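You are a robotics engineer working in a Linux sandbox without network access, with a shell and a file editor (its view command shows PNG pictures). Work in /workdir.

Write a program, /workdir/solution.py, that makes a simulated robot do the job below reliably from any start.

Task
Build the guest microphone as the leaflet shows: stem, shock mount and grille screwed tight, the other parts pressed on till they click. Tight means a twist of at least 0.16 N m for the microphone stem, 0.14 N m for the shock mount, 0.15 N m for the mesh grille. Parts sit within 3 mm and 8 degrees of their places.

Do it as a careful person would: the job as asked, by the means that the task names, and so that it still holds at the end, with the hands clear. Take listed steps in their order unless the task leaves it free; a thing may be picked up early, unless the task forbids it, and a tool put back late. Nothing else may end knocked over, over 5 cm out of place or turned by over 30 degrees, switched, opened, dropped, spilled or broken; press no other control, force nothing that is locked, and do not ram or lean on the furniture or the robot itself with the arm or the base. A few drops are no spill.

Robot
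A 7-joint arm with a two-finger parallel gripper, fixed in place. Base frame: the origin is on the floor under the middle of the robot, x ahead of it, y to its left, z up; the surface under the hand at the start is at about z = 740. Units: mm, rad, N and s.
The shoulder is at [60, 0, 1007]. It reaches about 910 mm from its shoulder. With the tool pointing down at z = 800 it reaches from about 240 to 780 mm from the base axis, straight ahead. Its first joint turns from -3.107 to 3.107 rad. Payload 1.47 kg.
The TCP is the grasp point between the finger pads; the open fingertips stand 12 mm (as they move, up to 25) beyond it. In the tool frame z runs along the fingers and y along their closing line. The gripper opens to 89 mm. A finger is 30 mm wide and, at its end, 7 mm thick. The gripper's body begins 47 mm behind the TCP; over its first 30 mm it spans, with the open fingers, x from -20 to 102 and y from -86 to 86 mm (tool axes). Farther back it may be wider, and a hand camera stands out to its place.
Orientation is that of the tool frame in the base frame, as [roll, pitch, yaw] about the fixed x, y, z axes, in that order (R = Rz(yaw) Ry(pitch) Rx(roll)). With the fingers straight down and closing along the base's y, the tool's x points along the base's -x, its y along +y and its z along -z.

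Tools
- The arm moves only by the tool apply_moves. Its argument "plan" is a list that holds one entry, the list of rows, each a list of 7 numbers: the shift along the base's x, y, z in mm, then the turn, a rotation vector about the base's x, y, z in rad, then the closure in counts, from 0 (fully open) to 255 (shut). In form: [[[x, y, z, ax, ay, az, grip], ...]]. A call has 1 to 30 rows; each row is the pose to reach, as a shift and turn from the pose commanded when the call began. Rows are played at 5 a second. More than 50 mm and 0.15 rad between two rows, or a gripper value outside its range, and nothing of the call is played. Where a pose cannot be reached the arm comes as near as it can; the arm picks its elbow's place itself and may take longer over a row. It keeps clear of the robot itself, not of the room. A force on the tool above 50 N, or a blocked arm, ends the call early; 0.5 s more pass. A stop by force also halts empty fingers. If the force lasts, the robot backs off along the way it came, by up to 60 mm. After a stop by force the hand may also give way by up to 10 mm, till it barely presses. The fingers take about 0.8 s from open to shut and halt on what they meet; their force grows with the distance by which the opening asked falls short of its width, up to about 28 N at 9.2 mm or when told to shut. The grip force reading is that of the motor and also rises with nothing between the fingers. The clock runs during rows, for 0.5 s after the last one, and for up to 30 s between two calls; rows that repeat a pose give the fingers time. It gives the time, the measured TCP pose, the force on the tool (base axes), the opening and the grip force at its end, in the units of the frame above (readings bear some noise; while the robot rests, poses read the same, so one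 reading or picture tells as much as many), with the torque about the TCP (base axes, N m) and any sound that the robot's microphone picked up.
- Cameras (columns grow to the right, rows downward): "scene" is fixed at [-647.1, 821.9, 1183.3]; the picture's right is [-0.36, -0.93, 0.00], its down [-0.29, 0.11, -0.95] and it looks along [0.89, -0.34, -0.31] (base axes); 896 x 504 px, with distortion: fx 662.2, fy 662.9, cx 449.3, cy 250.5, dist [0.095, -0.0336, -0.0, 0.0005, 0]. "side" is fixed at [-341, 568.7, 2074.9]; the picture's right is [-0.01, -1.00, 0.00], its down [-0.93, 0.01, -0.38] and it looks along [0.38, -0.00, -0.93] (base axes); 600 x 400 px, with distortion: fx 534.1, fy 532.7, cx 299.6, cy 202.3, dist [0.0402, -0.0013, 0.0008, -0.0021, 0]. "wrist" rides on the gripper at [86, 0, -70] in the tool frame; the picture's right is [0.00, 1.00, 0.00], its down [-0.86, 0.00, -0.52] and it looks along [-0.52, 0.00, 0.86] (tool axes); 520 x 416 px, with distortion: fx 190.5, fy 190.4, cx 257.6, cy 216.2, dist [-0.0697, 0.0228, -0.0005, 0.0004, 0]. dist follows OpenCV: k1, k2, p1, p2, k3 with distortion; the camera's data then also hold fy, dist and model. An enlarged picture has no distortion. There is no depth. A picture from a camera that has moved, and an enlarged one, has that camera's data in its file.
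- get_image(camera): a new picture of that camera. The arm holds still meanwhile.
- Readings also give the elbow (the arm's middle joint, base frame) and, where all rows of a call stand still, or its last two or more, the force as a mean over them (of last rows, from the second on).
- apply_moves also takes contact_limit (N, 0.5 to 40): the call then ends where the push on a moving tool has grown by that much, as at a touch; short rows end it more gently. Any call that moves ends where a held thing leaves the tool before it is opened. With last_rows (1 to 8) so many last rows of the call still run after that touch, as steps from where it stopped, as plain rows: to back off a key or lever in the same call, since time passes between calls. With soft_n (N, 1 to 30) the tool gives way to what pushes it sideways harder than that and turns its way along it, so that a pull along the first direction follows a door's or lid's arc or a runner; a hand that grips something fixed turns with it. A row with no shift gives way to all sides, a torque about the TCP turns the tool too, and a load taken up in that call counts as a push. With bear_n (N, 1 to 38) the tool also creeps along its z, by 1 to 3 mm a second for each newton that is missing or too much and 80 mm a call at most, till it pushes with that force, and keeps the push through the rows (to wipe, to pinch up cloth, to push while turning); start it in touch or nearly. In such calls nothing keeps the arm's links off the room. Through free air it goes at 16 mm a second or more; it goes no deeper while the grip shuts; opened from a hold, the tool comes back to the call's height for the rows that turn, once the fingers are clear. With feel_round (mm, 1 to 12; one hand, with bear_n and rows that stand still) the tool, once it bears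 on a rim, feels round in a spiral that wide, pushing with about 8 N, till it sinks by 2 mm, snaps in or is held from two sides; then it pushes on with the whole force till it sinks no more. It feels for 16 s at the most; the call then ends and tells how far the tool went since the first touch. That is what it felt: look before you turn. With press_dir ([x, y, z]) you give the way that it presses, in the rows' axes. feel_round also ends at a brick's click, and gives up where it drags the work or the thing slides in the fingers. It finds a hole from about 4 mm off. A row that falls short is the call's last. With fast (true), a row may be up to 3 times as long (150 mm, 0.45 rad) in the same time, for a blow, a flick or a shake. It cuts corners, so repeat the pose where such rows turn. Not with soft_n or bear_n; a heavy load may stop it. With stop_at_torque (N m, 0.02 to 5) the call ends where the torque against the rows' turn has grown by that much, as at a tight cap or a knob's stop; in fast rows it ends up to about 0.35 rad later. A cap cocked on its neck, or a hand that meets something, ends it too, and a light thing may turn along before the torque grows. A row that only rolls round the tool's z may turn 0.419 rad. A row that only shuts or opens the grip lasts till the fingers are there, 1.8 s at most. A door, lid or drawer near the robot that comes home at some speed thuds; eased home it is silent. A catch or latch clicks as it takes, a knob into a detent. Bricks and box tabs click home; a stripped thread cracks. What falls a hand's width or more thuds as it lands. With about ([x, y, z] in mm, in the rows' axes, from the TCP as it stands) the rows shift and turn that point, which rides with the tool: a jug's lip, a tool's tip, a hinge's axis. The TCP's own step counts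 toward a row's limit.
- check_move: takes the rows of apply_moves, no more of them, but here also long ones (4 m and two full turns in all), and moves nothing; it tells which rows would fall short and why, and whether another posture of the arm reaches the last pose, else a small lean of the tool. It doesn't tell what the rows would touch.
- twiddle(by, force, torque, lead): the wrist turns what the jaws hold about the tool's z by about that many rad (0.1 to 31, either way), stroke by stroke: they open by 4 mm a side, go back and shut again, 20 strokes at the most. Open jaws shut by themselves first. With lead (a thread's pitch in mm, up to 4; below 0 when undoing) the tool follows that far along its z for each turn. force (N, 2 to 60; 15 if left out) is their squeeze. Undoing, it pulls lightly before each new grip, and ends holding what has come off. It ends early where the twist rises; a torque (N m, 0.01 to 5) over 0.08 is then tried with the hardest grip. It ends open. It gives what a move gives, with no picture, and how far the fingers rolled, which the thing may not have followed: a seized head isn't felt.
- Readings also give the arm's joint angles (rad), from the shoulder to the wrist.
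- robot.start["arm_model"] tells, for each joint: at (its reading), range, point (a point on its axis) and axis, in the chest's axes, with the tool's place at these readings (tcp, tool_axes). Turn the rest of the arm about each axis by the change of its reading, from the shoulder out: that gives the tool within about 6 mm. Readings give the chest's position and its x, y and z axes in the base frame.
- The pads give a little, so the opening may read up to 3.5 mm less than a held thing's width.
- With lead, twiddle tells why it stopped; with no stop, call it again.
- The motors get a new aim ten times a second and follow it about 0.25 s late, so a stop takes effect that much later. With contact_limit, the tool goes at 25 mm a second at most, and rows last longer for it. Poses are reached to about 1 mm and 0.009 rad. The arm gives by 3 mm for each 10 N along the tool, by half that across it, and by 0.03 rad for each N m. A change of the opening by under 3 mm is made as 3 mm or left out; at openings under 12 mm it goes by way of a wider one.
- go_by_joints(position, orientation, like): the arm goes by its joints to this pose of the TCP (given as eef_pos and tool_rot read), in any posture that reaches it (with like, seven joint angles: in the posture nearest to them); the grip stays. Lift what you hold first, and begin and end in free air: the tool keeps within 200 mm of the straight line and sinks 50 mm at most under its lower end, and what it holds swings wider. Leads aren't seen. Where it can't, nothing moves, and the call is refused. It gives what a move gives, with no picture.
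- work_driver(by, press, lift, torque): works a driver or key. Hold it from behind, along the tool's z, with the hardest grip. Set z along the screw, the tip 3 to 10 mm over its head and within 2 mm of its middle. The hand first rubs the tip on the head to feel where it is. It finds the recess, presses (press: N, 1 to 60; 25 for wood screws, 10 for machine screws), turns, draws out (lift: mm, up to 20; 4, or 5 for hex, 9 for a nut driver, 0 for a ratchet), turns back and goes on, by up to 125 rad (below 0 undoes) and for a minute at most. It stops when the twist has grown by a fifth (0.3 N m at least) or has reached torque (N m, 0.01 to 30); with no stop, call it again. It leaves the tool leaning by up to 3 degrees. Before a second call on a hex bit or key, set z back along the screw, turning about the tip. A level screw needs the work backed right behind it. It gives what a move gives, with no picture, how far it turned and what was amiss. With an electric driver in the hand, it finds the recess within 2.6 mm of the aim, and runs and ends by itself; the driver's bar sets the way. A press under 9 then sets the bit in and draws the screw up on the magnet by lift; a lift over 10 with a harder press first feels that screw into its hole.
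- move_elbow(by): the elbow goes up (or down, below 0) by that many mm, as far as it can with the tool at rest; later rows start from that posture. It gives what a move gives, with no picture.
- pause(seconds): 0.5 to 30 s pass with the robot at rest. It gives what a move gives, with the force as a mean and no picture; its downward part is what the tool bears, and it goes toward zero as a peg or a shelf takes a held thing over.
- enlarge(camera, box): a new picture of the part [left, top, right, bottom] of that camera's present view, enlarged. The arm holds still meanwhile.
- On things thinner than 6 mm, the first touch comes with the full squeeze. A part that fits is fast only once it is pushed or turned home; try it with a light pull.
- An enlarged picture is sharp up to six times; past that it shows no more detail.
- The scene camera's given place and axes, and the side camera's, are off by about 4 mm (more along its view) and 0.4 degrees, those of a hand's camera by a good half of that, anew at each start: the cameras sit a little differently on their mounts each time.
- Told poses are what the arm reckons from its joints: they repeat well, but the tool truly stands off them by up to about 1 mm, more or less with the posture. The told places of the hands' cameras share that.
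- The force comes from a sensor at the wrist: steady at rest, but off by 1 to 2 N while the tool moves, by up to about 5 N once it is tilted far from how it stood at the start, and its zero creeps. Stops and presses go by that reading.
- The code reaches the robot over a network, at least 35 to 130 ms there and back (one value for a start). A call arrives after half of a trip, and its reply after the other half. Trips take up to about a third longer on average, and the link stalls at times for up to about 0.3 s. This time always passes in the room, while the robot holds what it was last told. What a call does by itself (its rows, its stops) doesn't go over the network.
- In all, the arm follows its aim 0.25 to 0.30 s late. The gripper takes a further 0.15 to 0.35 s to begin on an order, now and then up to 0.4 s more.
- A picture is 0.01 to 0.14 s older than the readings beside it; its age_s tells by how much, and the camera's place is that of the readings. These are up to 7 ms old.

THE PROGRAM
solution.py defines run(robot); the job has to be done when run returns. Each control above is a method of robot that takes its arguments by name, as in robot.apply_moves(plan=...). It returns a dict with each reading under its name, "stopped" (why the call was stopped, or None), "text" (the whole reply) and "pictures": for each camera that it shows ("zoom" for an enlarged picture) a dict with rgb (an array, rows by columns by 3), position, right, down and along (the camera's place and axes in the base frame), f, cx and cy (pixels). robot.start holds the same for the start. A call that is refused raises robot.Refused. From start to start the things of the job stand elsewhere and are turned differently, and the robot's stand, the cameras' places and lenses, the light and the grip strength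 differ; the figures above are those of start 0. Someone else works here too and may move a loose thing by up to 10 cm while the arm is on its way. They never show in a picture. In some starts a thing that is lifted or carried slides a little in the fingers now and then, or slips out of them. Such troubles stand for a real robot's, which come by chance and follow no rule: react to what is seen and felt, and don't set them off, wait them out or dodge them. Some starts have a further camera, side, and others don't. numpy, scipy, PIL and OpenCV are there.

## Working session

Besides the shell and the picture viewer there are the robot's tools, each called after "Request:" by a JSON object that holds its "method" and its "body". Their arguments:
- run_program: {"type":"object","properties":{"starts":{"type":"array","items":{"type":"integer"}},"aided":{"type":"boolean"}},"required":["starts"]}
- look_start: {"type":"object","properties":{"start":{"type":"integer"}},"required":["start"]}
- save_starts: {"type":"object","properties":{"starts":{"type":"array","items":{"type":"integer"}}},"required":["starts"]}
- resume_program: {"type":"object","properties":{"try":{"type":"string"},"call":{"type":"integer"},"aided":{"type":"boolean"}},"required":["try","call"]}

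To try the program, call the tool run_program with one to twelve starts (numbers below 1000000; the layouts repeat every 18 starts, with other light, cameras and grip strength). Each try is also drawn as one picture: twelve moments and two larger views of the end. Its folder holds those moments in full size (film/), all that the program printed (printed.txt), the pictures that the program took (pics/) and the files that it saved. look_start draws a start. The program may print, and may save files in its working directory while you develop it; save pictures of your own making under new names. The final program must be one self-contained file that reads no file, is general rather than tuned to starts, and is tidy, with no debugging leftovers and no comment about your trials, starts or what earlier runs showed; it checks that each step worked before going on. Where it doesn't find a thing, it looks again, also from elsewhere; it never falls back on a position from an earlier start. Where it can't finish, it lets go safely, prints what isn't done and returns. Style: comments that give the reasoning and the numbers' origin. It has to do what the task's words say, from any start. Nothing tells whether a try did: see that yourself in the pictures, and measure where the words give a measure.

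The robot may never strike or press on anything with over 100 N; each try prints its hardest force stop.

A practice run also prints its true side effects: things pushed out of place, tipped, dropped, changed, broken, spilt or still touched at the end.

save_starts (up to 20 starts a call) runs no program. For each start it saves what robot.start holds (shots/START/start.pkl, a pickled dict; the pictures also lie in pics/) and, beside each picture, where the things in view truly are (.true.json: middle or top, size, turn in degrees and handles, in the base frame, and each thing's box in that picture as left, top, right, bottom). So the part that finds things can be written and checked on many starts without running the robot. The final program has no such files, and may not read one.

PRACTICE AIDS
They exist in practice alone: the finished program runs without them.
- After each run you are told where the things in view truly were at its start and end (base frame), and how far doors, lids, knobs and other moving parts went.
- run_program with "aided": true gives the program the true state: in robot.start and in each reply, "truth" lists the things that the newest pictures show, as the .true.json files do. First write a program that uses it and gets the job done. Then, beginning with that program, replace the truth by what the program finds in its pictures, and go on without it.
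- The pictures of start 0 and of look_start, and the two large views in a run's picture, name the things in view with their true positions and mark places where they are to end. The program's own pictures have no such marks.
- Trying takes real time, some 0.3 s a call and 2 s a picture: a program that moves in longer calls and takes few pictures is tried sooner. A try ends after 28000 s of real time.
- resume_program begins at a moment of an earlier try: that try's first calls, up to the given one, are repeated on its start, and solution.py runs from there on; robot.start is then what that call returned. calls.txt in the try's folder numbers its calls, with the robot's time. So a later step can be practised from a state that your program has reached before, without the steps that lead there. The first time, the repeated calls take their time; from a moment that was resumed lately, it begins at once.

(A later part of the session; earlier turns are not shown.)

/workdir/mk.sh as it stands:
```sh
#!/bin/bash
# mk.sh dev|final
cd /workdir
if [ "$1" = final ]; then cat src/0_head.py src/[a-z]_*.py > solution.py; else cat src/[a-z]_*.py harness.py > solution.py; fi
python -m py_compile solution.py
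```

Request:
{"method": "run_program", "body": {"starts": [334,335,336,337,338,339,340]}}

```text
start 334: the program ran to its end; ended at 702 s after 449 calls; force stops 0; side effects: none; picture: runs/087_start334/film.png
truly, at the start (base frame, mm): microphone stem middle [97.0, 563.0, 759.0], turned 114.0 degrees; shock mount middle [-9.0, 609.0, 768.0], turned -39.0 degrees; microphone body middle [392.0, 436.0, 767.0], turned -5.0 degrees; microphone capsule middle [123.0, 417.0, 757.0], turned 109.0 degrees; mesh grille middle [461.0, 264.0, 763.0], turned -180.0 degrees; foam cover middle [277.0, 229.0, 775.0], turned -56.0 degrees; pop screen middle [74.0, 668.0, 857.0], turned -45.0 degrees; microphone foot middle [237.0, 491.0, 763.0], turned -45.0 degrees; green work board middle [209.0, 463.0, 751.0], turned -45.0 degrees; guest microphone leaflet middle [383.0, 700.0, 873.0], turned -37.0 degrees
truly, at the end (base frame, mm): microphone stem middle [256.0, 471.0, 799.0], turned 150.0 degrees; shock mount middle [256.0, 471.0, 846.0], turned -82.0 degrees; microphone body middle [256.0, 471.0, 890.0], turned -46.0 degrees; microphone capsule middle [256.0, 471.0, 940.0], turned 95.0 degrees; mesh grille middle [256.0, 471.0, 945.0], turned -160.0 degrees; foam cover middle [256.0, 471.0, 954.0], turned -31.0 degrees; pop screen middle [203.0, 525.0, 876.0], turned -45.0 degrees; microphone foot middle [236.0, 491.0, 763.0], turned -46.0 degrees; green work board middle [208.0, 464.0, 751.0], turned -45.0 degrees; guest microphone leaflet middle [383.0, 700.0, 873.0], turned -37.0 degrees
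foam cover: the pads no longer feel it
The microphone is built.

start 335: the program ran to its end; ended at 646 s after 408 calls; force stops 0; side effects: none; picture: runs/087_start335/film.png
truly, at the start (base frame, mm): microphone stem middle [366.0, 98.0, 759.0], turned 115.0 degrees; shock mount middle [325.0, 308.0, 768.0], turned 18.0 degrees; microphone body middle [438.0, -56.0, 767.0], turned -46.0 degrees; microphone capsule middle [302.0, 102.0, 757.0], turned 140.0 degrees; mesh grille middle [528.0, -114.0, 769.0], turned -18.0 degrees; foam cover middle [400.0, -174.0, 775.0], turned 100.0 degrees; pop screen middle [475.0, 320.0, 857.0], turned -90.0 degrees
truly, at the end (base frame, mm): microphone stem middle [464.0, 52.0, 799.0], turned -43.0 degrees; shock mount middle [464.0, 52.0, 846.0], turned -29.0 degrees; microphone body middle [464.0, 52.0, 890.0], turned 113.0 degrees; microphone capsule middle [464.0, 52.0, 940.0], turned 111.0 degrees; mesh grille middle [464.0, 52.0, 945.0], turned 19.0 degrees; foam cover middle [464.0, 52.0, 954.0], turned 120.0 degrees; pop screen middle [465.0, 128.0, 876.0], turned -91.0 degrees; microphone foot middle [465.0, 80.0, 763.0], turned -91.0 degrees; green work board middle [425.0, 80.0, 751.0], turned -90.0 degrees; guest microphone leaflet middle [711.0, 100.0, 873.0], turned -79.0 degrees
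The microphone is built.

start 336: the program ran to its end; ended at 721 s after 461 calls; force stops 0; side effects: none; picture: runs/087_start336/film.png
truly, at the start (base frame, mm): microphone stem middle [89.0, 588.0, 759.0], turned 74.0 degrees; shock mount middle [192.0, 658.0, 768.0], turned 91.0 degrees; microphone body middle [309.0, 368.0, 767.0], turned 144.0 degrees; microphone capsule middle [173.0, 440.0, 757.0], turned -60.0 degrees; mesh grille middle [450.0, 334.0, 769.0], turned 7.0 degrees; foam cover middle [354.0, 281.0, 775.0], turned -67.0 degrees; pop screen middle [110.0, 704.0, 857.0], turned -45.0 degrees
truly, at the end (base frame, mm): microphone stem middle [293.0, 507.0, 799.0], turned 180.0 degrees; shock mount middle [293.0, 507.0, 846.0], turned 92.0 degrees; microphone body middle [293.0, 507.0, 890.0], turned -49.0 degrees; microphone capsule middle [293.0, 507.0, 940.0], turned -78.0 degrees; mesh grille middle [293.0, 507.0, 945.0], turned 38.0 degrees; foam cover middle [293.0, 507.0, 954.0], turned -44.0 degrees; pop screen middle [240.0, 561.0, 876.0], turned -45.0 degrees; microphone foot middle [273.0, 526.0, 763.0], turned -45.0 degrees; green work board middle [244.0, 498.0, 751.0], turned -45.0 degrees; guest microphone leaflet middle [521.0, 726.0, 873.0], turned -47.0 degrees
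foam cover: it is no longer where it was
The microphone is built.

start 337: the program ran to its end; ended at 783 s after 490 calls; force stops 0; side effects: none; picture: runs/087_start337/film.png
truly, at the start (base frame, mm): microphone stem middle [78.0, 511.0, 759.0], turned 78.0 degrees; shock mount middle [125.0, 675.0, 768.0], turned -60.0 degrees; microphone body middle [305.0, 390.0, 767.0], turned -25.0 degrees; microphone capsule middle [303.0, 465.0, 757.0], turned -47.0 degrees; mesh grille middle [233.0, 235.0, 767.0], turned 120.0 degrees; foam cover middle [441.0, 424.0, 774.0], turned -128.0 degrees; pop screen middle [39.0, 704.0, 857.0], turned -45.0 degrees; purple t-shirt middle [654.0, 354.0, 784.0], its own corners (two of the hem, then the upper outer ends) [[582.0, 415.0, 743.0], [674.0, 360.0, 742.0], [506.0, 320.0, 752.0], [647.0, 445.0, 741.0]], the middle of its top edge [709.0, 254.0, 745.0], 12% lying open
truly, at the end (base frame, mm): microphone stem middle [219.0, 504.0, 799.0], turned 5.0 degrees; shock mount middle [219.0, 504.0, 846.0], turned -66.0 degrees; microphone body middle [219.0, 504.0, 890.0], turned -10.0 degrees; microphone capsule middle [219.0, 504.0, 940.0], turned -39.0 degrees; mesh grille middle [219.0, 504.0, 945.0], turned 86.0 degrees; foam cover middle [219.0, 504.0, 954.0], turned -103.0 degrees; pop screen middle [168.0, 560.0, 876.0], turned -47.0 degrees; microphone foot middle [200.0, 525.0, 763.0], turned -48.0 degrees; green work board middle [173.0, 499.0, 751.0], turned -45.0 degrees; guest microphone leaflet middle [380.0, 784.0, 873.0], turned -57.0 degrees
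shock mount: it is no longer where it was
foam cover: it is not to be seen on its place
The microphone is built.

start 338: the program ran to its end; ended at 742 s after 459 calls; force stops 0; side effects: none; picture: runs/087_start338/film.png
truly, at the start (base frame, mm): microphone stem middle [319.0, 285.0, 759.0], turned -150.0 degrees; shock mount middle [303.0, 425.0, 768.0], turned -60.0 degrees; microphone body middle [244.0, 167.0, 767.0], turned 175.0 degrees; microphone capsule middle [297.0, 190.0, 757.0], turned 68.0 degrees; mesh grille middle [470.0, -30.0, 769.0], turned -16.0 degrees; foam cover middle [332.0, -50.0, 775.0], turned 32.0 degrees; pop screen middle [425.0, 470.0, 857.0], turned -90.0 degrees; green work board middle [375.0, 230.0, 751.0], turned -90.0 degrees; microphone foot middle [415.0, 230.0, 763.0], turned -90.0 degrees
truly, at the end (base frame, mm): microphone stem middle [415.0, 201.0, 799.0], turned -63.0 degrees; shock mount middle [415.0, 201.0, 846.0], turned -91.0 degrees; microphone body middle [415.0, 201.0, 890.0], turned -47.0 degrees; microphone capsule middle [415.0, 201.0, 940.0], turned 55.0 degrees; mesh grille middle [415.0, 201.0, 945.0], turned 25.0 degrees; foam cover middle [415.0, 201.0, 954.0], turned 47.0 degrees; pop screen middle [416.0, 277.0, 876.0], turned -91.0 degrees; microphone foot middle [415.0, 229.0, 763.0], turned -91.0 degrees; green work board middle [375.0, 230.0, 751.0], turned -90.0 degrees; guest microphone leaflet middle [723.0, 176.0, 873.0], turned -98.0 degrees
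microphone body: it slipped out of the fingers
The microphone is built.

start 339: the program ran to its end; ended at 715 s after 448 calls; force stops 0; side effects: none; picture: runs/087_start339/film.png
truly, at the start (base frame, mm): microphone stem middle [218.0, 381.0, 759.0], turned -97.0 degrees; shock mount middle [61.0, 447.0, 768.0], turned -86.0 degrees; microphone body middle [374.0, 328.0, 767.0], turned 42.0 degrees; microphone capsule middle [424.0, 426.0, 757.0], turned 152.0 degrees; mesh grille middle [320.0, 171.0, 769.0], turned 143.0 degrees; foam cover middle [469.0, 380.0, 775.0], turned -129.0 degrees; pop screen middle [110.0, 633.0, 857.0], turned -45.0 degrees; green work board middle [244.0, 428.0, 751.0], turned -45.0 degrees; microphone foot middle [272.0, 456.0, 763.0], turned -45.0 degrees
truly, at the end (base frame, mm): microphone stem middle [291.0, 436.0, 799.0], turned -135.0 degrees; shock mount middle [291.0, 436.0, 846.0], turned -109.0 degrees; microphone body middle [291.0, 436.0, 890.0], turned -5.0 degrees; microphone capsule middle [291.0, 436.0, 940.0], turned 168.0 degrees; mesh grille middle [291.0, 436.0, 945.0], turned 173.0 degrees; foam cover middle [291.0, 436.0, 954.0], turned -113.0 degrees; pop screen middle [239.0, 491.0, 876.0], turned -47.0 degrees; microphone foot middle [272.0, 456.0, 763.0], turned -46.0 degrees; green work board middle [244.0, 428.0, 751.0], turned -45.0 degrees; guest microphone leaflet middle [535.0, 573.0, 873.0], turned -52.0 degrees
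The microphone is built.

start 340: the program ran to its end; ended at 670 s after 422 calls; force stops 0; side effects: none; picture: runs/087_start340/film.png
truly, at the start (base frame, mm): microphone stem middle [155.0, 540.0, 759.0], turned -116.0 degrees; shock mount middle [124.0, 456.0, 768.0], turned -22.0 degrees; microphone body middle [458.0, 405.0, 767.0], turned -115.0 degrees; microphone capsule middle [209.0, 440.0, 757.0], turned -24.0 degrees; mesh grille middle [450.0, 321.0, 769.0], turned -118.0 degrees; foam cover middle [537.0, 270.0, 772.0], turned 37.0 degrees; pop screen middle [145.0, 668.0, 857.0], turned -45.0 degrees; microphone foot middle [308.0, 491.0, 763.0], turned -45.0 degrees; green work board middle [279.0, 463.0, 751.0], turned -45.0 degrees; guest microphone leaflet middle [556.0, 622.0, 873.0], turned -36.0 degrees
truly, at the end (base frame, mm): microphone stem middle [328.0, 471.0, 799.0], turned 175.0 degrees; shock mount middle [328.0, 471.0, 846.0], turned -48.0 degrees; microphone body middle [328.0, 471.0, 890.0], turned -32.0 degrees; microphone capsule middle [328.0, 471.0, 940.0], turned -49.0 degrees; mesh grille middle [328.0, 471.0, 945.0], turned -96.0 degrees; foam cover middle [328.0, 471.0, 954.0], turned 62.0 degrees; pop screen middle [275.0, 525.0, 876.0], turned -45.0 degrees; microphone foot middle [309.0, 491.0, 763.0], turned -46.0 degrees; green work board middle [280.0, 463.0, 751.0], turned -45.0 degrees; guest microphone leaflet middle [556.0, 622.0, 873.0], turned -36.0 degrees
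The microphone is built.
```

Request:
{"method": "run_program", "body": {"starts": [341,342,343,344,345,346,347]}}

```text
start 341: the program ran to its end; ended at 667 s after 434 calls; force stops 0; side effects: none; picture: runs/088_start341/film.png
truly, at the start (base frame, mm): microphone stem middle [70.0, 604.0, 759.0], turned -150.0 degrees; shock mount middle [221.0, 721.0, 766.0], turned -68.0 degrees; microphone body middle [176.0, 434.0, 767.0], turned 119.0 degrees; microphone capsule middle [404.0, 509.0, 757.0], turned 112.0 degrees; mesh grille middle [433.0, 392.0, 769.0], turned -39.0 degrees; foam cover middle [414.0, 203.0, 769.0], turned -58.0 degrees; pop screen middle [110.0, 704.0, 857.0], turned -45.0 degrees
truly, at the end (base frame, mm): microphone stem middle [291.0, 507.0, 799.0], turned -11.0 degrees; shock mount middle [291.0, 507.0, 846.0], turned -108.0 degrees; microphone body middle [291.0, 507.0, 890.0], turned -38.0 degrees; microphone capsule middle [291.0, 507.0, 940.0], turned 144.0 degrees; mesh grille middle [291.0, 507.0, 945.0], turned -14.0 degrees; foam cover middle [291.0, 507.0, 954.0], turned -34.0 degrees; pop screen middle [238.0, 561.0, 876.0], turned -46.0 degrees; microphone foot middle [272.0, 527.0, 763.0], turned -46.0 degrees; green work board middle [244.0, 499.0, 751.0], turned -45.0 degrees; guest microphone leaflet middle [534.0, 706.0, 873.0], turned -30.0 degrees
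The microphone is built.

start 342: the program ran to its end; ended at 750 s after 475 calls; force stops 0; side effects: none; picture: runs/088_start342/film.png
truly, at the start (base frame, mm): microphone stem middle [41.0, 680.0, 759.0], turned -1.0 degrees; shock mount middle [-55.0, 522.0, 765.0], turned -155.0 degrees; microphone body middle [64.0, 468.0, 767.0], turned 21.0 degrees; microphone capsule middle [233.0, 404.0, 757.0], turned -137.0 degrees; mesh grille middle [377.0, 409.0, 769.0], turned -71.0 degrees; foam cover middle [268.0, 308.0, 775.0], turned 138.0 degrees; pop screen middle [4.0, 739.0, 857.0], turned -45.0 degrees
truly, at the end (base frame, mm): microphone stem middle [186.0, 543.0, 799.0], turned -8.0 degrees; shock mount middle [186.0, 543.0, 846.0], turned 138.0 degrees; microphone body middle [186.0, 543.0, 890.0], turned 85.0 degrees; microphone capsule middle [186.0, 543.0, 940.0], turned -127.0 degrees; mesh grille middle [186.0, 543.0, 945.0], turned -44.0 degrees; foam cover middle [186.0, 543.0, 954.0], turned 157.0 degrees; pop screen middle [132.0, 597.0, 876.0], turned -46.0 degrees; microphone foot middle [166.0, 563.0, 763.0], turned -45.0 degrees; green work board middle [138.0, 534.0, 751.0], turned -45.0 degrees; guest microphone leaflet middle [358.0, 812.0, 873.0], turned -50.0 degrees
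microphone body: it slipped out of the fingers
foam cover: the pads no longer feel it
The microphone is built.

start 343: the program ran to its end; ended at 700 s after 432 calls; force stops 0; side effects: none; picture: runs/088_start343/film.png
truly, at the start (base frame, mm): microphone stem middle [95.0, 605.0, 759.0], turned -97.0 degrees; shock mount middle [216.0, 805.0, 762.0], turned -169.0 degrees; microphone body middle [225.0, 340.0, 767.0], turned -137.0 degrees; microphone capsule middle [293.0, 631.0, 757.0], turned -70.0 degrees; mesh grille middle [487.0, 320.0, 768.0], turned -61.0 degrees; foam cover middle [469.0, 476.0, 773.0], turned 163.0 degrees; pop screen middle [110.0, 704.0, 857.0], turned -45.0 degrees; green work board middle [244.0, 499.0, 751.0], turned -45.0 degrees
truly, at the end (base frame, mm): microphone stem middle [292.0, 506.0, 799.0], turned -15.0 degrees; shock mount middle [292.0, 506.0, 846.0], turned -133.0 degrees; microphone body middle [292.0, 506.0, 890.0], turned -142.0 degrees; microphone capsule middle [292.0, 506.0, 940.0], turned -84.0 degrees; mesh grille middle [292.0, 506.0, 945.0], turned -14.0 degrees; foam cover middle [292.0, 506.0, 954.0], turned 162.0 degrees; pop screen middle [238.0, 560.0, 876.0], turned -45.0 degrees; microphone foot middle [272.0, 526.0, 763.0], turned -45.0 degrees; green work board middle [244.0, 498.0, 751.0], turned -45.0 degrees; guest microphone leaflet middle [535.0, 676.0, 873.0], turned -55.0 degrees
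The microphone is built.

start 344: the program ran to its end; ended at 775 s after 503 calls; force stops 0; side effects: none; picture: runs/088_start344/film.png
truly, at the start (base frame, mm): microphone stem middle [90.0, 581.0, 759.0], turned -156.0 degrees; shock mount middle [138.0, 675.0, 768.0], turned -45.0 degrees; microphone body middle [166.0, 445.0, 767.0], turned 3.0 degrees; microphone capsule middle [281.0, 634.0, 757.0], turned 155.0 degrees; mesh grille middle [473.0, 350.0, 763.0], turned 81.0 degrees; foam cover middle [310.0, 257.0, 775.0], turned -60.0 degrees; pop screen middle [74.0, 739.0, 857.0], turned -45.0 degrees; microphone foot middle [237.0, 562.0, 763.0], turned -45.0 degrees; green work board middle [209.0, 534.0, 751.0], turned -45.0 degrees
truly, at the end (base frame, mm): microphone stem middle [256.0, 543.0, 799.0], turned -2.0 degrees; shock mount middle [256.0, 543.0, 846.0], turned -41.0 degrees; microphone body middle [256.0, 543.0, 890.0], turned -68.0 degrees; microphone capsule middle [256.0, 543.0, 940.0], turned 136.0 degrees; mesh grille middle [256.0, 543.0, 945.0], turned 117.0 degrees; foam cover middle [256.0, 543.0, 954.0], turned -49.0 degrees; pop screen middle [203.0, 597.0, 876.0], turned -46.0 degrees; microphone foot middle [236.0, 563.0, 763.0], turned -46.0 degrees; green work board middle [208.0, 534.0, 751.0], turned -45.0 degrees; guest microphone leaflet middle [458.0, 763.0, 873.0], turned -38.0 degrees
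foam cover: it is not to be seen on its place
foam cover: it did not click
The microphone is built.

start 345: the program ran to its end; ended at 703 s after 462 calls; force stops 0; side effects: none; picture: runs/088_start345/film.png
truly, at the start (base frame, mm): microphone stem middle [396.0, 270.0, 759.0], turned 80.0 degrees; shock mount middle [576.0, 239.0, 762.0], turned 143.0 degrees; microphone body middle [305.0, -65.0, 767.0], turned 132.0 degrees; microphone capsule middle [406.0, 21.0, 757.0], turned -45.0 degrees; mesh grille middle [539.0, -133.0, 769.0], turned -156.0 degrees; foam cover middle [374.0, -149.0, 775.0], turned 165.0 degrees; pop screen middle [475.0, 370.0, 857.0], turned -90.0 degrees; microphone foot middle [465.0, 130.0, 763.0], turned -90.0 degrees; green work board middle [425.0, 130.0, 751.0], turned -90.0 degrees; guest microphone leaflet middle [748.0, 149.0, 873.0], turned -85.0 degrees
truly, at the end (base frame, mm): microphone stem middle [464.0, 102.0, 799.0], turned -49.0 degrees; shock mount middle [464.0, 102.0, 846.0], turned 131.0 degrees; microphone body middle [464.0, 102.0, 890.0], turned -117.0 degrees; mesh grille middle [464.0, 102.0, 945.0], turned -117.0 degrees; foam cover middle [464.0, 102.0, 954.0], turned -170.0 degrees; pop screen middle [465.0, 178.0, 876.0], turned -92.0 degrees; microphone foot middle [464.0, 130.0, 763.0], turned -91.0 degrees; green work board middle [425.0, 130.0, 751.0], turned -90.0 degrees; guest microphone leaflet middle [748.0, 149.0, 873.0], turned -85.0 degrees
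mesh grille: it is no longer where it was
The microphone is built.

start 346: the program ran to its end; ended at 825 s after 536 calls; force stops 0; side effects: none; picture: runs/088_start346/film.png
truly, at the start (base frame, mm): microphone stem middle [394.0, 494.0, 759.0], turned 27.0 degrees; shock mount middle [320.0, 505.0, 768.0], turned -105.0 degrees; microphone body middle [526.0, 117.0, 767.0], turned 13.0 degrees; microphone capsule middle [564.0, 336.0, 754.0], turned 123.0 degrees; mesh grille middle [331.0, 70.0, 769.0], turned 84.0 degrees; foam cover middle [291.0, -9.0, 773.0], turned -53.0 degrees; pop screen middle [475.0, 520.0, 857.0], turned -90.0 degrees
truly, at the end (base frame, mm): microphone stem middle [467.0, 251.0, 799.0], turned 130.0 degrees; shock mount middle [467.0, 251.0, 846.0], turned -131.0 degrees; microphone body middle [467.0, 251.0, 890.0], turned 123.0 degrees; microphone capsule middle [370.0, 96.0, 758.0], turned 95.0 degrees; mesh grille middle [331.0, 70.0, 769.0], turned 84.0 degrees; foam cover middle [291.0, -9.0, 773.0], turned -53.0 degrees; pop screen middle [475.0, 520.0, 857.0], turned -90.0 degrees; green work board middle [425.0, 280.0, 751.0], turned -90.0 degrees; microphone foot middle [468.0, 279.0, 763.0], turned -92.0 degrees; purple t-shirt middle [663.0, -161.0, 784.0], its own corners (two of the hem, then the upper outer ends) [[655.0, -68.0, 743.0], [681.0, -172.0, 742.0], [534.0, -81.0, 752.0], [722.0, -93.0, 741.0]], the middle of its top edge [631.0, -272.0, 745.0], 12% lying open; guest microphone leaflet middle [760.0, 305.0, 873.0], turned -77.0 degrees
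microphone stem: it did not go on
microphone capsule: it is not to be seen on its place
microphone capsule: the hand can't get at it
microphone capsule: the hand can't get at it
microphone capsule: the hand can't get at it
microphone capsule: the hand can't get at it
microphone capsule: the hand can't get at it
microphone capsule: the hand can't get at it
microphone capsule: the hand can't get at it
microphone capsule: the hand can't get at it
microphone capsule: the hand can't get at it
microphone capsule: the hand can't get at it
microphone capsule: the hand can't get at it
Stopped: the microphone capsule could not be put on.
Not done: microphone capsule, mesh grille, foam cover, pop screen.

start 347: the program ran to its end; ended at 742 s after 494 calls; force stops 0; side effects: none; picture: runs/088_start347/film.png
truly, at the start (base frame, mm): microphone stem middle [186.0, 542.0, 759.0], turned 117.0 degrees; shock mount middle [262.0, 687.0, 762.0], turned -179.0 degrees; microphone body middle [414.0, 340.0, 767.0], turned 112.0 degrees; microphone capsule middle [308.0, 359.0, 757.0], turned 145.0 degrees; mesh grille middle [528.0, 429.0, 763.0], turned -42.0 degrees; foam cover middle [346.0, 192.0, 773.0], turned 68.0 degrees; pop screen middle [145.0, 668.0, 857.0], turned -45.0 degrees; microphone foot middle [308.0, 491.0, 763.0], turned -45.0 degrees; green work board middle [279.0, 463.0, 751.0], turned -45.0 degrees
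truly, at the end (base frame, mm): microphone stem middle [327.0, 470.0, 799.0], turned -139.0 degrees; shock mount middle [327.0, 470.0, 846.0], turned 166.0 degrees; microphone body middle [327.0, 470.0, 890.0], turned -20.0 degrees; microphone capsule middle [327.0, 470.0, 940.0], turned 147.0 degrees; mesh grille middle [327.0, 470.0, 945.0], turned -18.0 degrees; foam cover middle [327.0, 470.0, 954.0], turned 95.0 degrees; pop screen middle [274.0, 525.0, 876.0], turned -45.0 degrees; microphone foot middle [308.0, 490.0, 763.0], turned -46.0 degrees; green work board middle [279.0, 463.0, 751.0], turned -45.0 degrees; guest microphone leaflet middle [507.0, 683.0, 873.0], turned -49.0 degrees
microphone stem: it slipped out of the fingers
foam cover: it is not to be seen on its place
The microphone is built.
```

View /workdir/runs/088_start345/film.png

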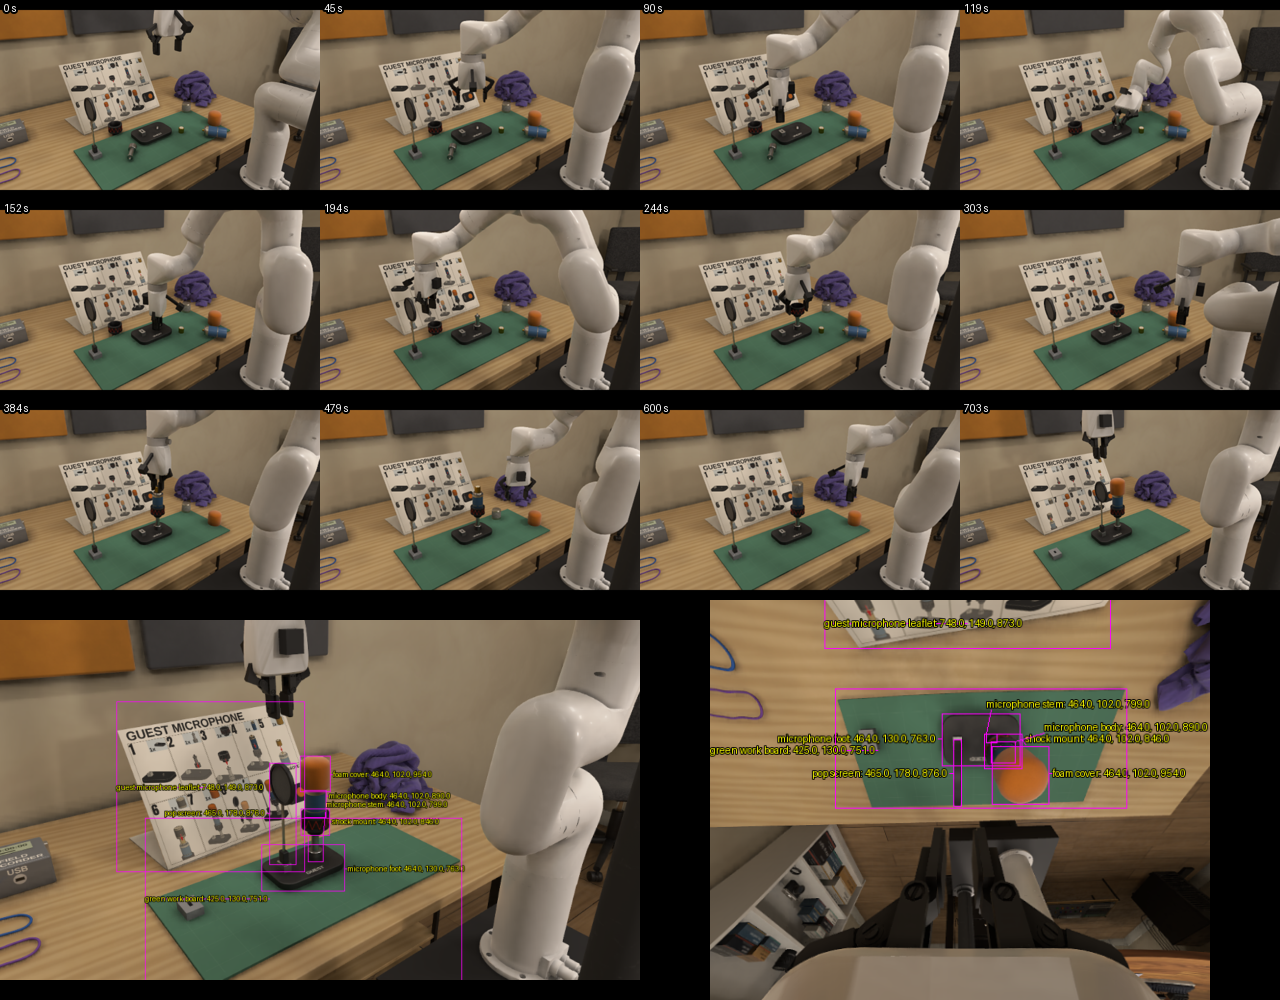

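View /workdir/runs/088_start346/film.png

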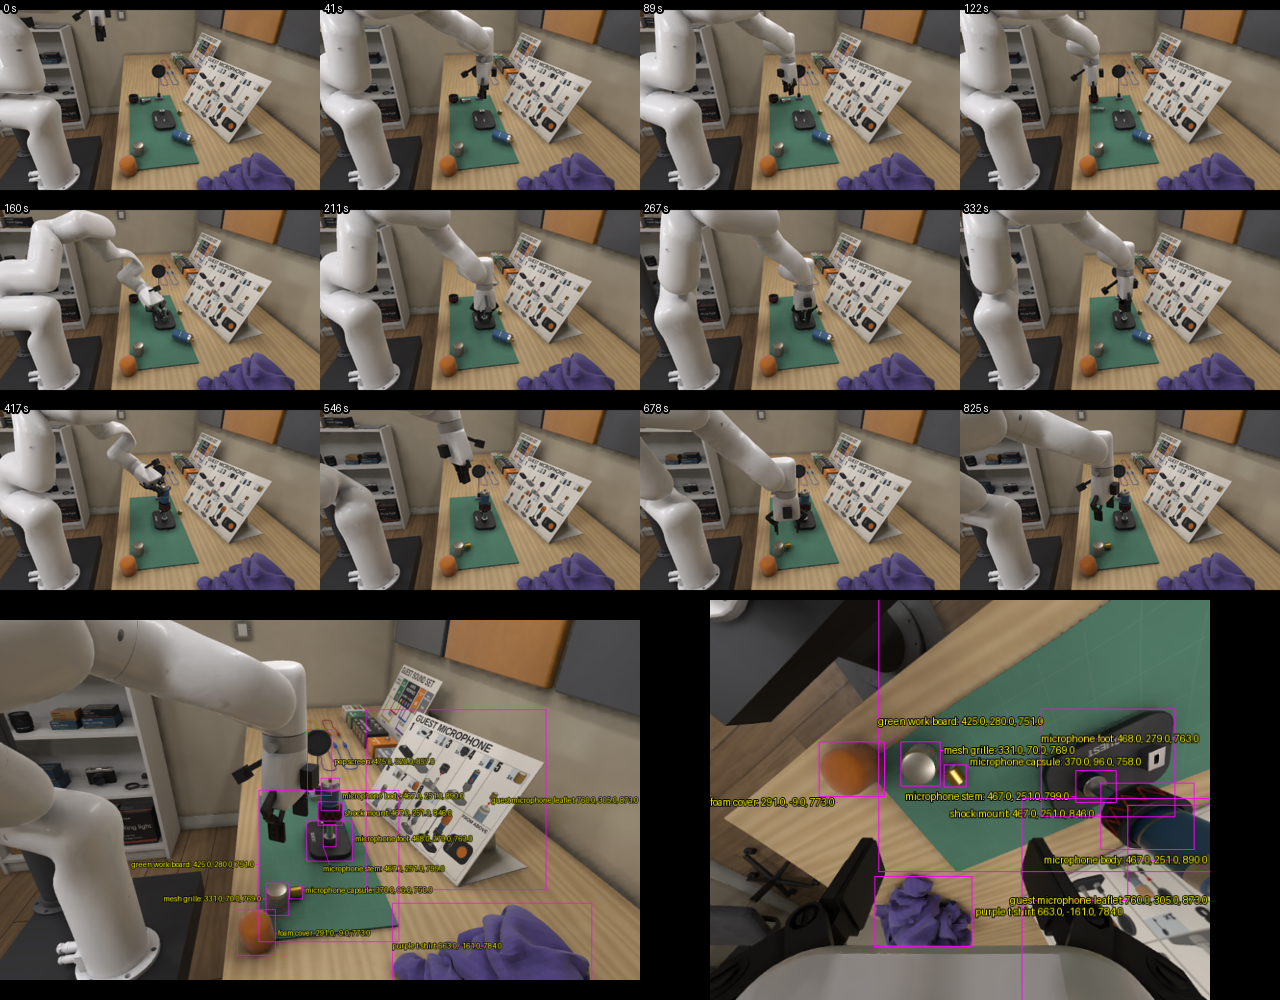

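```bash
cd /workdir && for s in 345 346; do ls runs/088_start$s/pics | grep zoom.png | tr '\n' ' ' | sed 's/_zoom.png//g'; echo; done; ls runs/088_start346; cat mont.py
```

```text
006 007 010 011 015 016 019 020 025 029 034 037 041 046 049 054 066 067 068 070 071 082 124 128 131 134 138 149 150 151 153 154 198 201 204 208 213 223 224 225 227 228 240 243 246 249 254 263 264 265 267 268 283 294 297 300 304 308 313 316 319 322 323 326 327 331 332 335 336 339 343 347 351 360 361 362 365 366 418 423 427 430 434 441 444 445 446 448 449 459 465 468 471 474 479 488 489 490 492 493 503 
005 006 009 010 014 015 018 019 024 028 033 036 040 045 048 055 066 075 079 083 087 098 099 100 102 103 117 118 119 122 123 137 184 187 191 195 199 209 210 211 213 214 257 260 263 266 271 280 281 282 284 285 297 301 304 308 313 324 325 326 328 329 351 357 358 361 362 365 366 369 370 374 377 380 383 384 387 388 391 392 395 396 400 403 407 413 416 419 425 426 429 430 433 434 437 438 441 444 448 453 456 459 464 467 470 476 479 482 487 488 491 492 495 496 499 500 504 507 511 516 520 523 528 531 535 540 543 547 554 555 558 559 562 563 566 567 571 574 578 
calls.txt
film
film.png
pics
printed.txt
solution.py
import cv2,numpy as np,sys
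def mont(files,out,cols,scale=1.0,labels=None):
    ims=[cv2.imread(f) if isinstance(f,str) else f for f in files]
    ims=[cv2.resize(i,None,fx=scale,fy=scale,interpolation=cv2.INTER_AREA if scale<1 else cv2.INTER_CUBIC) for i in ims]
    h=max(i.shape[0] for i in ims); w=max(i.shape[1] for i in ims)
    rows=(len(ims)+cols-1)//cols
    M=np.zeros((rows*h,cols*w,3),np.uint8)
    for k,i in enumerate(ims):
        r,c=divmod(k,cols); M[r*h:r*h+i.shape[0],c*w:c*w+i.shape[1]]=i
        if labels: cv2.putText(M,str(labels[k]),(c*w+4,r*h+18),0,0.6,(0,255,255),2)
    cv2.imwrite(out,M)
if __name__=='__main__':
    mont(sys.argv[4:],sys.argv[1],int(sys.argv[2]),float(sys.argv[3]),[f.split('/')[-1][:-4] for f in sys.argv[4:]])
```

```bash
cd /workdir && python mont.py v/m.jpg 4 0.62 runs/088_start345/pics/{283,360,362,366}_zoom.png runs/088_start346/pics/{313,324,325,326,328,329,351,357,374,377,380,578}_zoom.png; sed -n '/328 /,/360 /p' runs/088_start346/calls.txt | tr '\n' ';' | cut -c1-900
```

```text
328 527.3 s enlarge;329 527.3 s enlarge;330 527.4 s check_move;331 529.4 s apply_moves;332 529.5 s enlarge;333 529.5 s enlarge;334 545.6 s check_move;335 547.1 s apply_moves;336 547.2 s enlarge;337 547.4 s check_move;338 550.2 s apply_moves;339 550.2 s enlarge;340 550.4 s check_move;341 552.6 s apply_moves;342 552.6 s enlarge;343 553.9 s check_move;344 557.7 s apply_moves;345 557.7 s enlarge;346 557.8 s enlarge;347 557.9 s check_move;348 559.8 s apply_moves;349 559.9 s enlarge;350 559.9 s enlarge;351 560.1 s check_move;352 562.0 s apply_moves;353 562.2 s enlarge;354 562.2 s enlarge;355 562.4 s check_move;356 564.3 s apply_moves;357 564.4 s enlarge;358 564.4 s enlarge;359 578.5 s check_move;360 580.4 s apply_moves;
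```

View /workdir/v/m.jpg

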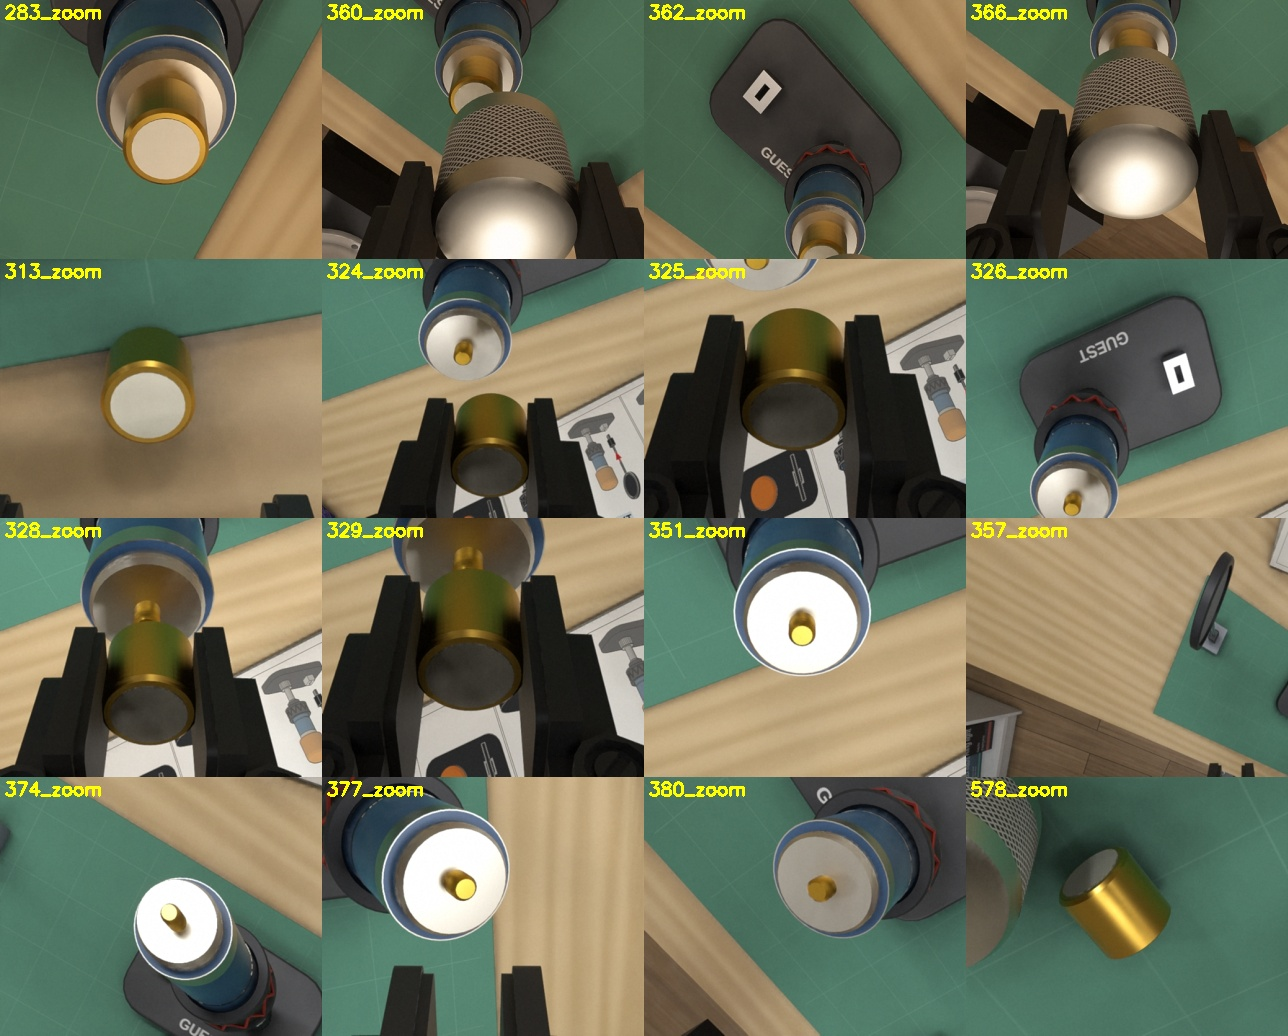

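```bash
cd /workdir && ./mk.sh dev; cat src/c_arm.py | sed -n '95,345p'
```

```text
            levers = np.cross(axes, place_of(reached)[:, None] - points)
            jacobian = (np.concatenate([levers, axes], axis=2) * scale)[far]
            jacobian[:, 2] = 0
            normal = jacobian @ np.swapaxes(jacobian, 1, 2) + 1e-3 * np.eye(7)
            change = np.linalg.solve(normal, jacobian @ error[far, :, None])[..., 0]
            active = active[far]
            joints[active] += change / np.maximum(1, np.abs(change).max(1, keepdims=True) / 0.4)
        return joints, ~np.isin(np.arange(len(tools)), active)

    def solve(self, tools):
        """Joint angles for each tool pose, and which of them are usable."""
        away = place_of(tools) - 250 * axis_of(tools) - self.points[0]  # shoulder to wrist
        seed = np.tile([0.0, 0.3, 0.0, 1.7, 0.0, 1.2, 0.0], (len(tools), 1))
        seed[:, 0] = np.arctan2(away[:, 1], away[:, 0])
        seed[:, 6] = wrapped(seed[:, 0] - heading_of(tools))
        joints, fits = self.follow(tools, seed)
        joints[:, [0, 4, 6]] = wrapped(joints[:, [0, 4, 6]])
        return joints, fits & np.all((joints > self.low) & (joints < self.high), axis=1)

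    def link_centres(self, joints):
        """Centres of balls that hold the forearm, the elbow and the wrist."""
        tools, points, axes = self.forward(joints)
        forearm = [points[:, 5] - axes[:, 4] * back for back in range(0, 350, 57)]
        return np.stack(forearm + [points[:, 3], points[:, 6],
                                   place_of(tools) - 240 * axis_of(tools)], axis=1)


class Arm:
    """Moves the hand through what is known of the room, and keeps the last readings."""

    def __init__(self, robot, room):
        self.robot, self.room = robot, room
        self.kinematics = Kinematics(robot.start)
        self.asked_opening = FULL_OPENING
        self.held = None  # the part in the fingers
        self.hold = None  # its pose in the tool frame
        self.held_width = 0.0  # of what they were shut on
        self.clicked = False  # since this was last cleared
        self.read(robot.start)

    def read(self, reply):
        self.reply = reply
        turn = Rotation.from_euler("xyz", reply["tool_rot"]).as_rotvec()
        self.tool = pose(reply["eef_pos"], turn)
        self.joints = np.array(reply["joint angles"])
        self.opening = reply["gripper_width"]
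        heard = str(reply.get("heard"))  # a push fit snaps going in, and pops coming out
        self.clicked = (self.clicked or "snap" in heard or "click" in heard) and "pop" not in heard
        if self.held:
            self.held.pose = self.tool @ self.hold

    def take_hold(self, part, hold):
        self.held, self.hold = part, hold
        part.pose = self.tool @ hold

    def play(self, steps, **options):
        """Runs rows (shift and turn from here) and tells whether a stop ended them."""
        closure = np.clip(255 * (1 - self.asked_opening / FULL_OPENING), 0, 255)
        rows = [[*map(float, step), float(closure)] for step in steps]
        try:
            self.read(self.robot.apply_moves(plan=[rows], **options))
        except self.robot.Refused as refusal:
            raise Setback(f"a move was refused ({refusal})") from refusal
        stop = self.reply["stopped"] or ""
        if self.held and self.opening < self.held_width / 2:
            self.held = None
            raise Slipped("it slipped out of the fingers")
        if self.held and "left the tool" in stop:
            raise Slipped("the pads no longer feel it")
        if "robot's body" in stop:
            raise Cramped("the arm came too near the robot's body")
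        if "passed its limit" in stop or "blocked" in stop:
            raise Setback("the hand met something")
        return bool(stop)

    def set_opening(self, opening):
        self.asked_opening = min(opening, FULL_OPENING)
        self.play(np.zeros((1, 6)))

    def release(self, gap):
        """Opens the fingers by a gap on each side of what is in them, which may spring back."""
        width = max(self.held_width, self.opening)
        self.held, self.held_width = None, 0.0
        self.set_opening(width + 2 * gap)

    def bear(self, force, rows, **options):
        """Presses down with a force for so many rows."""
        self.play(np.zeros((rows, 6)), bear_n=force, press_dir=[0, 0, -1], **options)

    def relax(self, force):
        """Takes off such a push. The arm's aim then lies about 0.75 mm a newton deeper than the
        hand; a stop by force on the way up brings the two together again."""
        self.play(np.outer(np.linspace(0.075, 0.75, 10) * force, [0, 0, 1, 0, 0, 0]),
                  contact_limit=force / 2)

    def right_elbow(self, slack):
        """The elbow drifts aside as the hand turns. Past the slack (mm), it is put upright."""
        joints, _ = self.kinematics.follow(self.tool[None], self.joints)
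        if length(self.kinematics.forward(joints)[1][0, 3] - self.reply["elbow"]) > slack:
            with suppress(self.robot.Refused):
                self.read(self.robot.move_elbow(by=80))

    def glide(self, *legs):
        """Runs along chains of close poses, easing off at the end of each chain."""
        path, stalls = np.concatenate([self._eased(leg) for leg in legs]), 0
        while len(path):
            if stalls or len(path) > 8:
                self.right_elbow(15 if self.joints[0] > MAST_SIDE - 0.2 else 45)
            steps = step_between(self.tool, path[:30 if not stalls else 2])
            # Rotation vectors jump at half a turn, so a call ends short of that.
            count = int(np.argmax(np.append(length(steps[:, 3:]) > 2.4, True)))
            try:
                self.play(steps[:count])
            except Cramped:  # go on from there in short calls, with the elbow raised between them
                stalls += 1
                if stalls > 2:
                    raise
                left = step_between(self.tool, path[:count])
                path = path[np.argmin(length(left[:, :3]) + 300 * length(left[:, 3:])):]
                continue
            if length(place_of(self.tool) - place_of(path[count - 1])) > 12:
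                raise Setback("the arm fell short of its aim")
            path = path[count:]

    @staticmethod
    def _eased(leg):
        steps = step_between(leg[:-1], leg[1:])
        # A row may go 50 mm and 0.15 rad; the rest is room for the arm's lag.
        cost = np.maximum(length(steps[:, :3]) / 45, length(steps[:, 3:]) / 0.115) + 1e-9
        along = np.append(0, np.cumsum(cost))
        paces = np.array([0.5] + [1.0] * max(0, int(np.ceil(along[-1] - 1.3))) + [0.6, 0.2])
        marks = np.interp(np.cumsum(paces) / paces.sum() * along[-1], along, np.arange(len(leg)))
        index = np.minimum(marks.astype(int), len(steps) - 1)
        return stepped(leg[index], steps[index] * (marks - index)[:, None])

    def slide(self, target):
        """A straight move."""
        self.glide(np.stack([self.tool, target]))

    def feel(self, target, pace=20.0, force=3.5):
        """A straight move, by pace mm a row, that ends at a touch; tells whether it did.

        The force reads up to 2 N off on the move, so a lighter touch could not be trusted.
        """
        step = step_between(self.tool, target)
        count = int(np.clip(np.ceil(max(length(step[:3]) / pace, length(step[3:]) / 0.1)), 1, 30))
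        return self.play(np.outer(np.arange(1, count + 1) / count, step), contact_limit=force)

    def withdraw(self, shift):
        """Moves by as much of an unplanned shift as keeps the back of the hand off all things."""
        tools = shifted(self.tool, np.outer(np.linspace(0, 1, 10), shift))
        points = hand_points(self.opening)
        gaps = self.room.distance(carry(tools, points[points[:, 2] < -45])).min(1)
        free = gaps[1:] >= min(6, gaps[0] - 1)
        self.feel(tools[np.argmin(np.append(free, False))], force=10)

    def moving_points(self):
        points = hand_points(self.opening)
        if self.held:
            shape = self.held.shape
            points = np.r_[points, carry(self.hold, np.r_[shape.extremes, shape.spots[:100]])]
        return points

    def gaps(self, tools, joints, points, ignore=()):
        """For each pose: the gaps between things and the arm, which carries these points in its
        tool frame, and the arm's least height over the table."""
        room, ignore = self.room, (*ignore, self.held)
        links, hand = self.kinematics.link_centres(joints), carry(tools, points)
        column = length(hand[..., :2] - self.kinematics.points[0, :2]) - 75  # the arm's own foot
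        gaps = np.c_[room.distance(links, ignore, horizon=90) - LINK_RADII,
                     np.minimum(room.distance(hand, ignore), column)]
        return gaps, np.minimum((room.height(links) - LINK_RADII).min(1), room.height(hand).min(1))

    def ranked(self, paths, points, margin, ignore=(), merits=0.0):
        """Of short paths (a stack of stacks of poses), those that the arm can follow with a
        margin to all things. First come those with most air round them and least travel."""
        keep = np.flatnonzero(self.room.height(carry(paths, points)).min(axis=(1, 2)) > 1.5)
        if len(keep):
            joints, usable = self.kinematics.solve(paths[keep].reshape(-1, 4, 4))
            usable = usable.reshape(len(keep), -1).all(1)
            keep, joints = keep[usable], joints.reshape(len(keep), -1, 7)[usable]
        if not len(keep):
            return paths[keep]
        tools = paths[keep].reshape(-1, 4, 4)
        gaps, heights = self.gaps(tools, joints.reshape(-1, 7), points, ignore)
        gaps, heights = gaps.reshape(len(keep), -1), heights.reshape(len(keep), -1)
        free = (gaps.min(1) > margin) & (heights.min(1) > 1.5)
        cost = (np.sqrt(((30 - gaps).clip(0) ** 2).sum(1)) / 10
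                + 2 * length(joints[:, 0] - self.joints)
                + 10 * (np.abs(joints[..., 6]).max(1) - 2.4).clip(0)  # the last joint near its stop
                + 60 * (joints[..., 0].max(1) - MAST_SIDE).clip(0)
                - np.broadcast_to(merits, len(paths))[keep])
        return paths[keep[free][np.argsort(cost[free])]]

    def climb(self, tool, joints, points, inward):
        """The way up from a pose, perhaps sloping towards the robot, as far as it is in reach
        and has 12 mm of air (or, less a little, as much as at its foot). Gives poses and joints."""
        slope = UP + inward * unit((self.kinematics.points[0] - place_of(tool)) * (1, 1, 0))
        tools = shifted(tool, np.outer(np.arange(0, 460, 10), slope))
        joints, fits = self.kinematics.follow(tools, joints)
        gaps = self.gaps(tools, joints, points)[0].min(1)
        good = fits & (joints[:, 3] > 0.4) & (gaps >= min(12, gaps[0] - 2))
        count = 1 + np.argmin(np.append(good[1:], False))
        return tools[:count], joints[:count]

    def route(self, target):
        """Legs of the lowest free way to a pose: up, across by the joints, down. Or None."""
        kinematics, points = self.kinematics, self.moving_points()
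        ends = (self.tool, self.joints), (target, kinematics.solve(target[None])[0][0])
        lowest = min(self.tool[2, 3], target[2, 3])
        for slopes in product((0, 0.7), repeat=2):
            climbs = [self.climb(*end, points, slope) for end, slope in zip(ends, slopes)]
            for level in lowest + np.arange(0, 400, 30):
                (up, first), (down, last) = (
                    (tools[:count], joints[count - 1]) for tools, joints in climbs
                    for count in [max(1, np.sum(tools[:, 2, 3] < level + 5))])
                middle = np.linspace(first, last, int(np.abs(last - first).max() / 0.03) + 2)
                across = kinematics.forward(middle)[0]
                # Across, the hand keeps 18 mm of air (less only near an end that has less), and
                # stays over the height of loose parts, since one may have been moved unseen.
                gaps, heights = self.gaps(across, middle, points)
                gaps, way = gaps.min(1), np.abs(middle - first).max(1)
                needed = np.minimum(gaps[0] - 1 + 25 * way, gaps[-1] - 1 + 25 * (way[-1] - way))
                if np.all(gaps >= np.clip(needed, 3, 18)) and heights.min() > 64:
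                    across[0], across[-1] = up[-1], down[-1]
                    return [leg for leg in (up, across, down[::-1]) if len(leg) > 1]
        return None

    def allows(self, poses):
        """Asks the robot whether it can follow these poses without meeting itself."""
        rows, turn = [], np.zeros(3)
        for step in step_between(self.tool, poses):  # past half a turn, keep the way round
            ways = step[3:] + np.outer((0, -2 * np.pi), unit(step[3:]))
            turn = ways[np.argmin(length(ways - turn))]
            rows.append([*map(float, step[:3]), *map(float, turn), 0.0])
        try:
            return "fall short" not in self.robot.check_move(plan=[rows])["text"]
        except self.robot.Refused:
            return False

    def go_to_first(self, paths):
        """Goes to the start of the first of these paths to which there is a way; gives that path,
        or None."""
        for path in paths[:8]:
            legs = self.route(path[0])
            if legs:
                way = np.concatenate(legs)
                if self.allows(np.r_[way[np.linspace(0, len(way) - 1, 16).astype(int)], path]):
                    self.glide(*legs)
                    return path
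        return None
```

Request:
{"method": "run_program", "body": {"starts": [346], "aided": true}}

```text
start 346: the program ran to its end; ended at 726 s after 483 calls; force stops 0; side effects: none; picture: runs/089_start346/film.png
truly, at the start (base frame, mm): microphone stem middle [394.0, 494.0, 759.0], turned 27.0 degrees; shock mount middle [320.0, 505.0, 768.0], turned -105.0 degrees; microphone body middle [526.0, 117.0, 767.0], turned 13.0 degrees; microphone capsule middle [564.0, 336.0, 754.0], turned 123.0 degrees; mesh grille middle [331.0, 70.0, 769.0], turned 84.0 degrees; foam cover middle [291.0, -9.0, 773.0], turned -53.0 degrees; pop screen middle [475.0, 520.0, 857.0], turned -90.0 degrees
truly, at the end (base frame, mm): microphone stem middle [465.0, 253.0, 799.0], turned 134.0 degrees; shock mount middle [465.0, 253.0, 846.0], turned -128.0 degrees; microphone body middle [465.0, 253.0, 890.0], turned 124.0 degrees; microphone capsule middle [465.0, 253.0, 940.0], turned 119.0 degrees; mesh grille middle [465.0, 253.0, 945.0], turned 113.0 degrees; foam cover middle [465.0, 253.0, 954.0], turned -6.0 degrees; pop screen middle [465.0, 329.0, 876.0], turned -89.0 degrees; microphone foot middle [465.0, 281.0, 763.0], turned -90.0 degrees; green work board middle [425.0, 281.0, 751.0], turned -90.0 degrees; guest microphone leaflet middle [760.0, 305.0, 873.0], turned -77.0 degrees
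foam cover: it is not to be seen on its place
The microphone is built.
```

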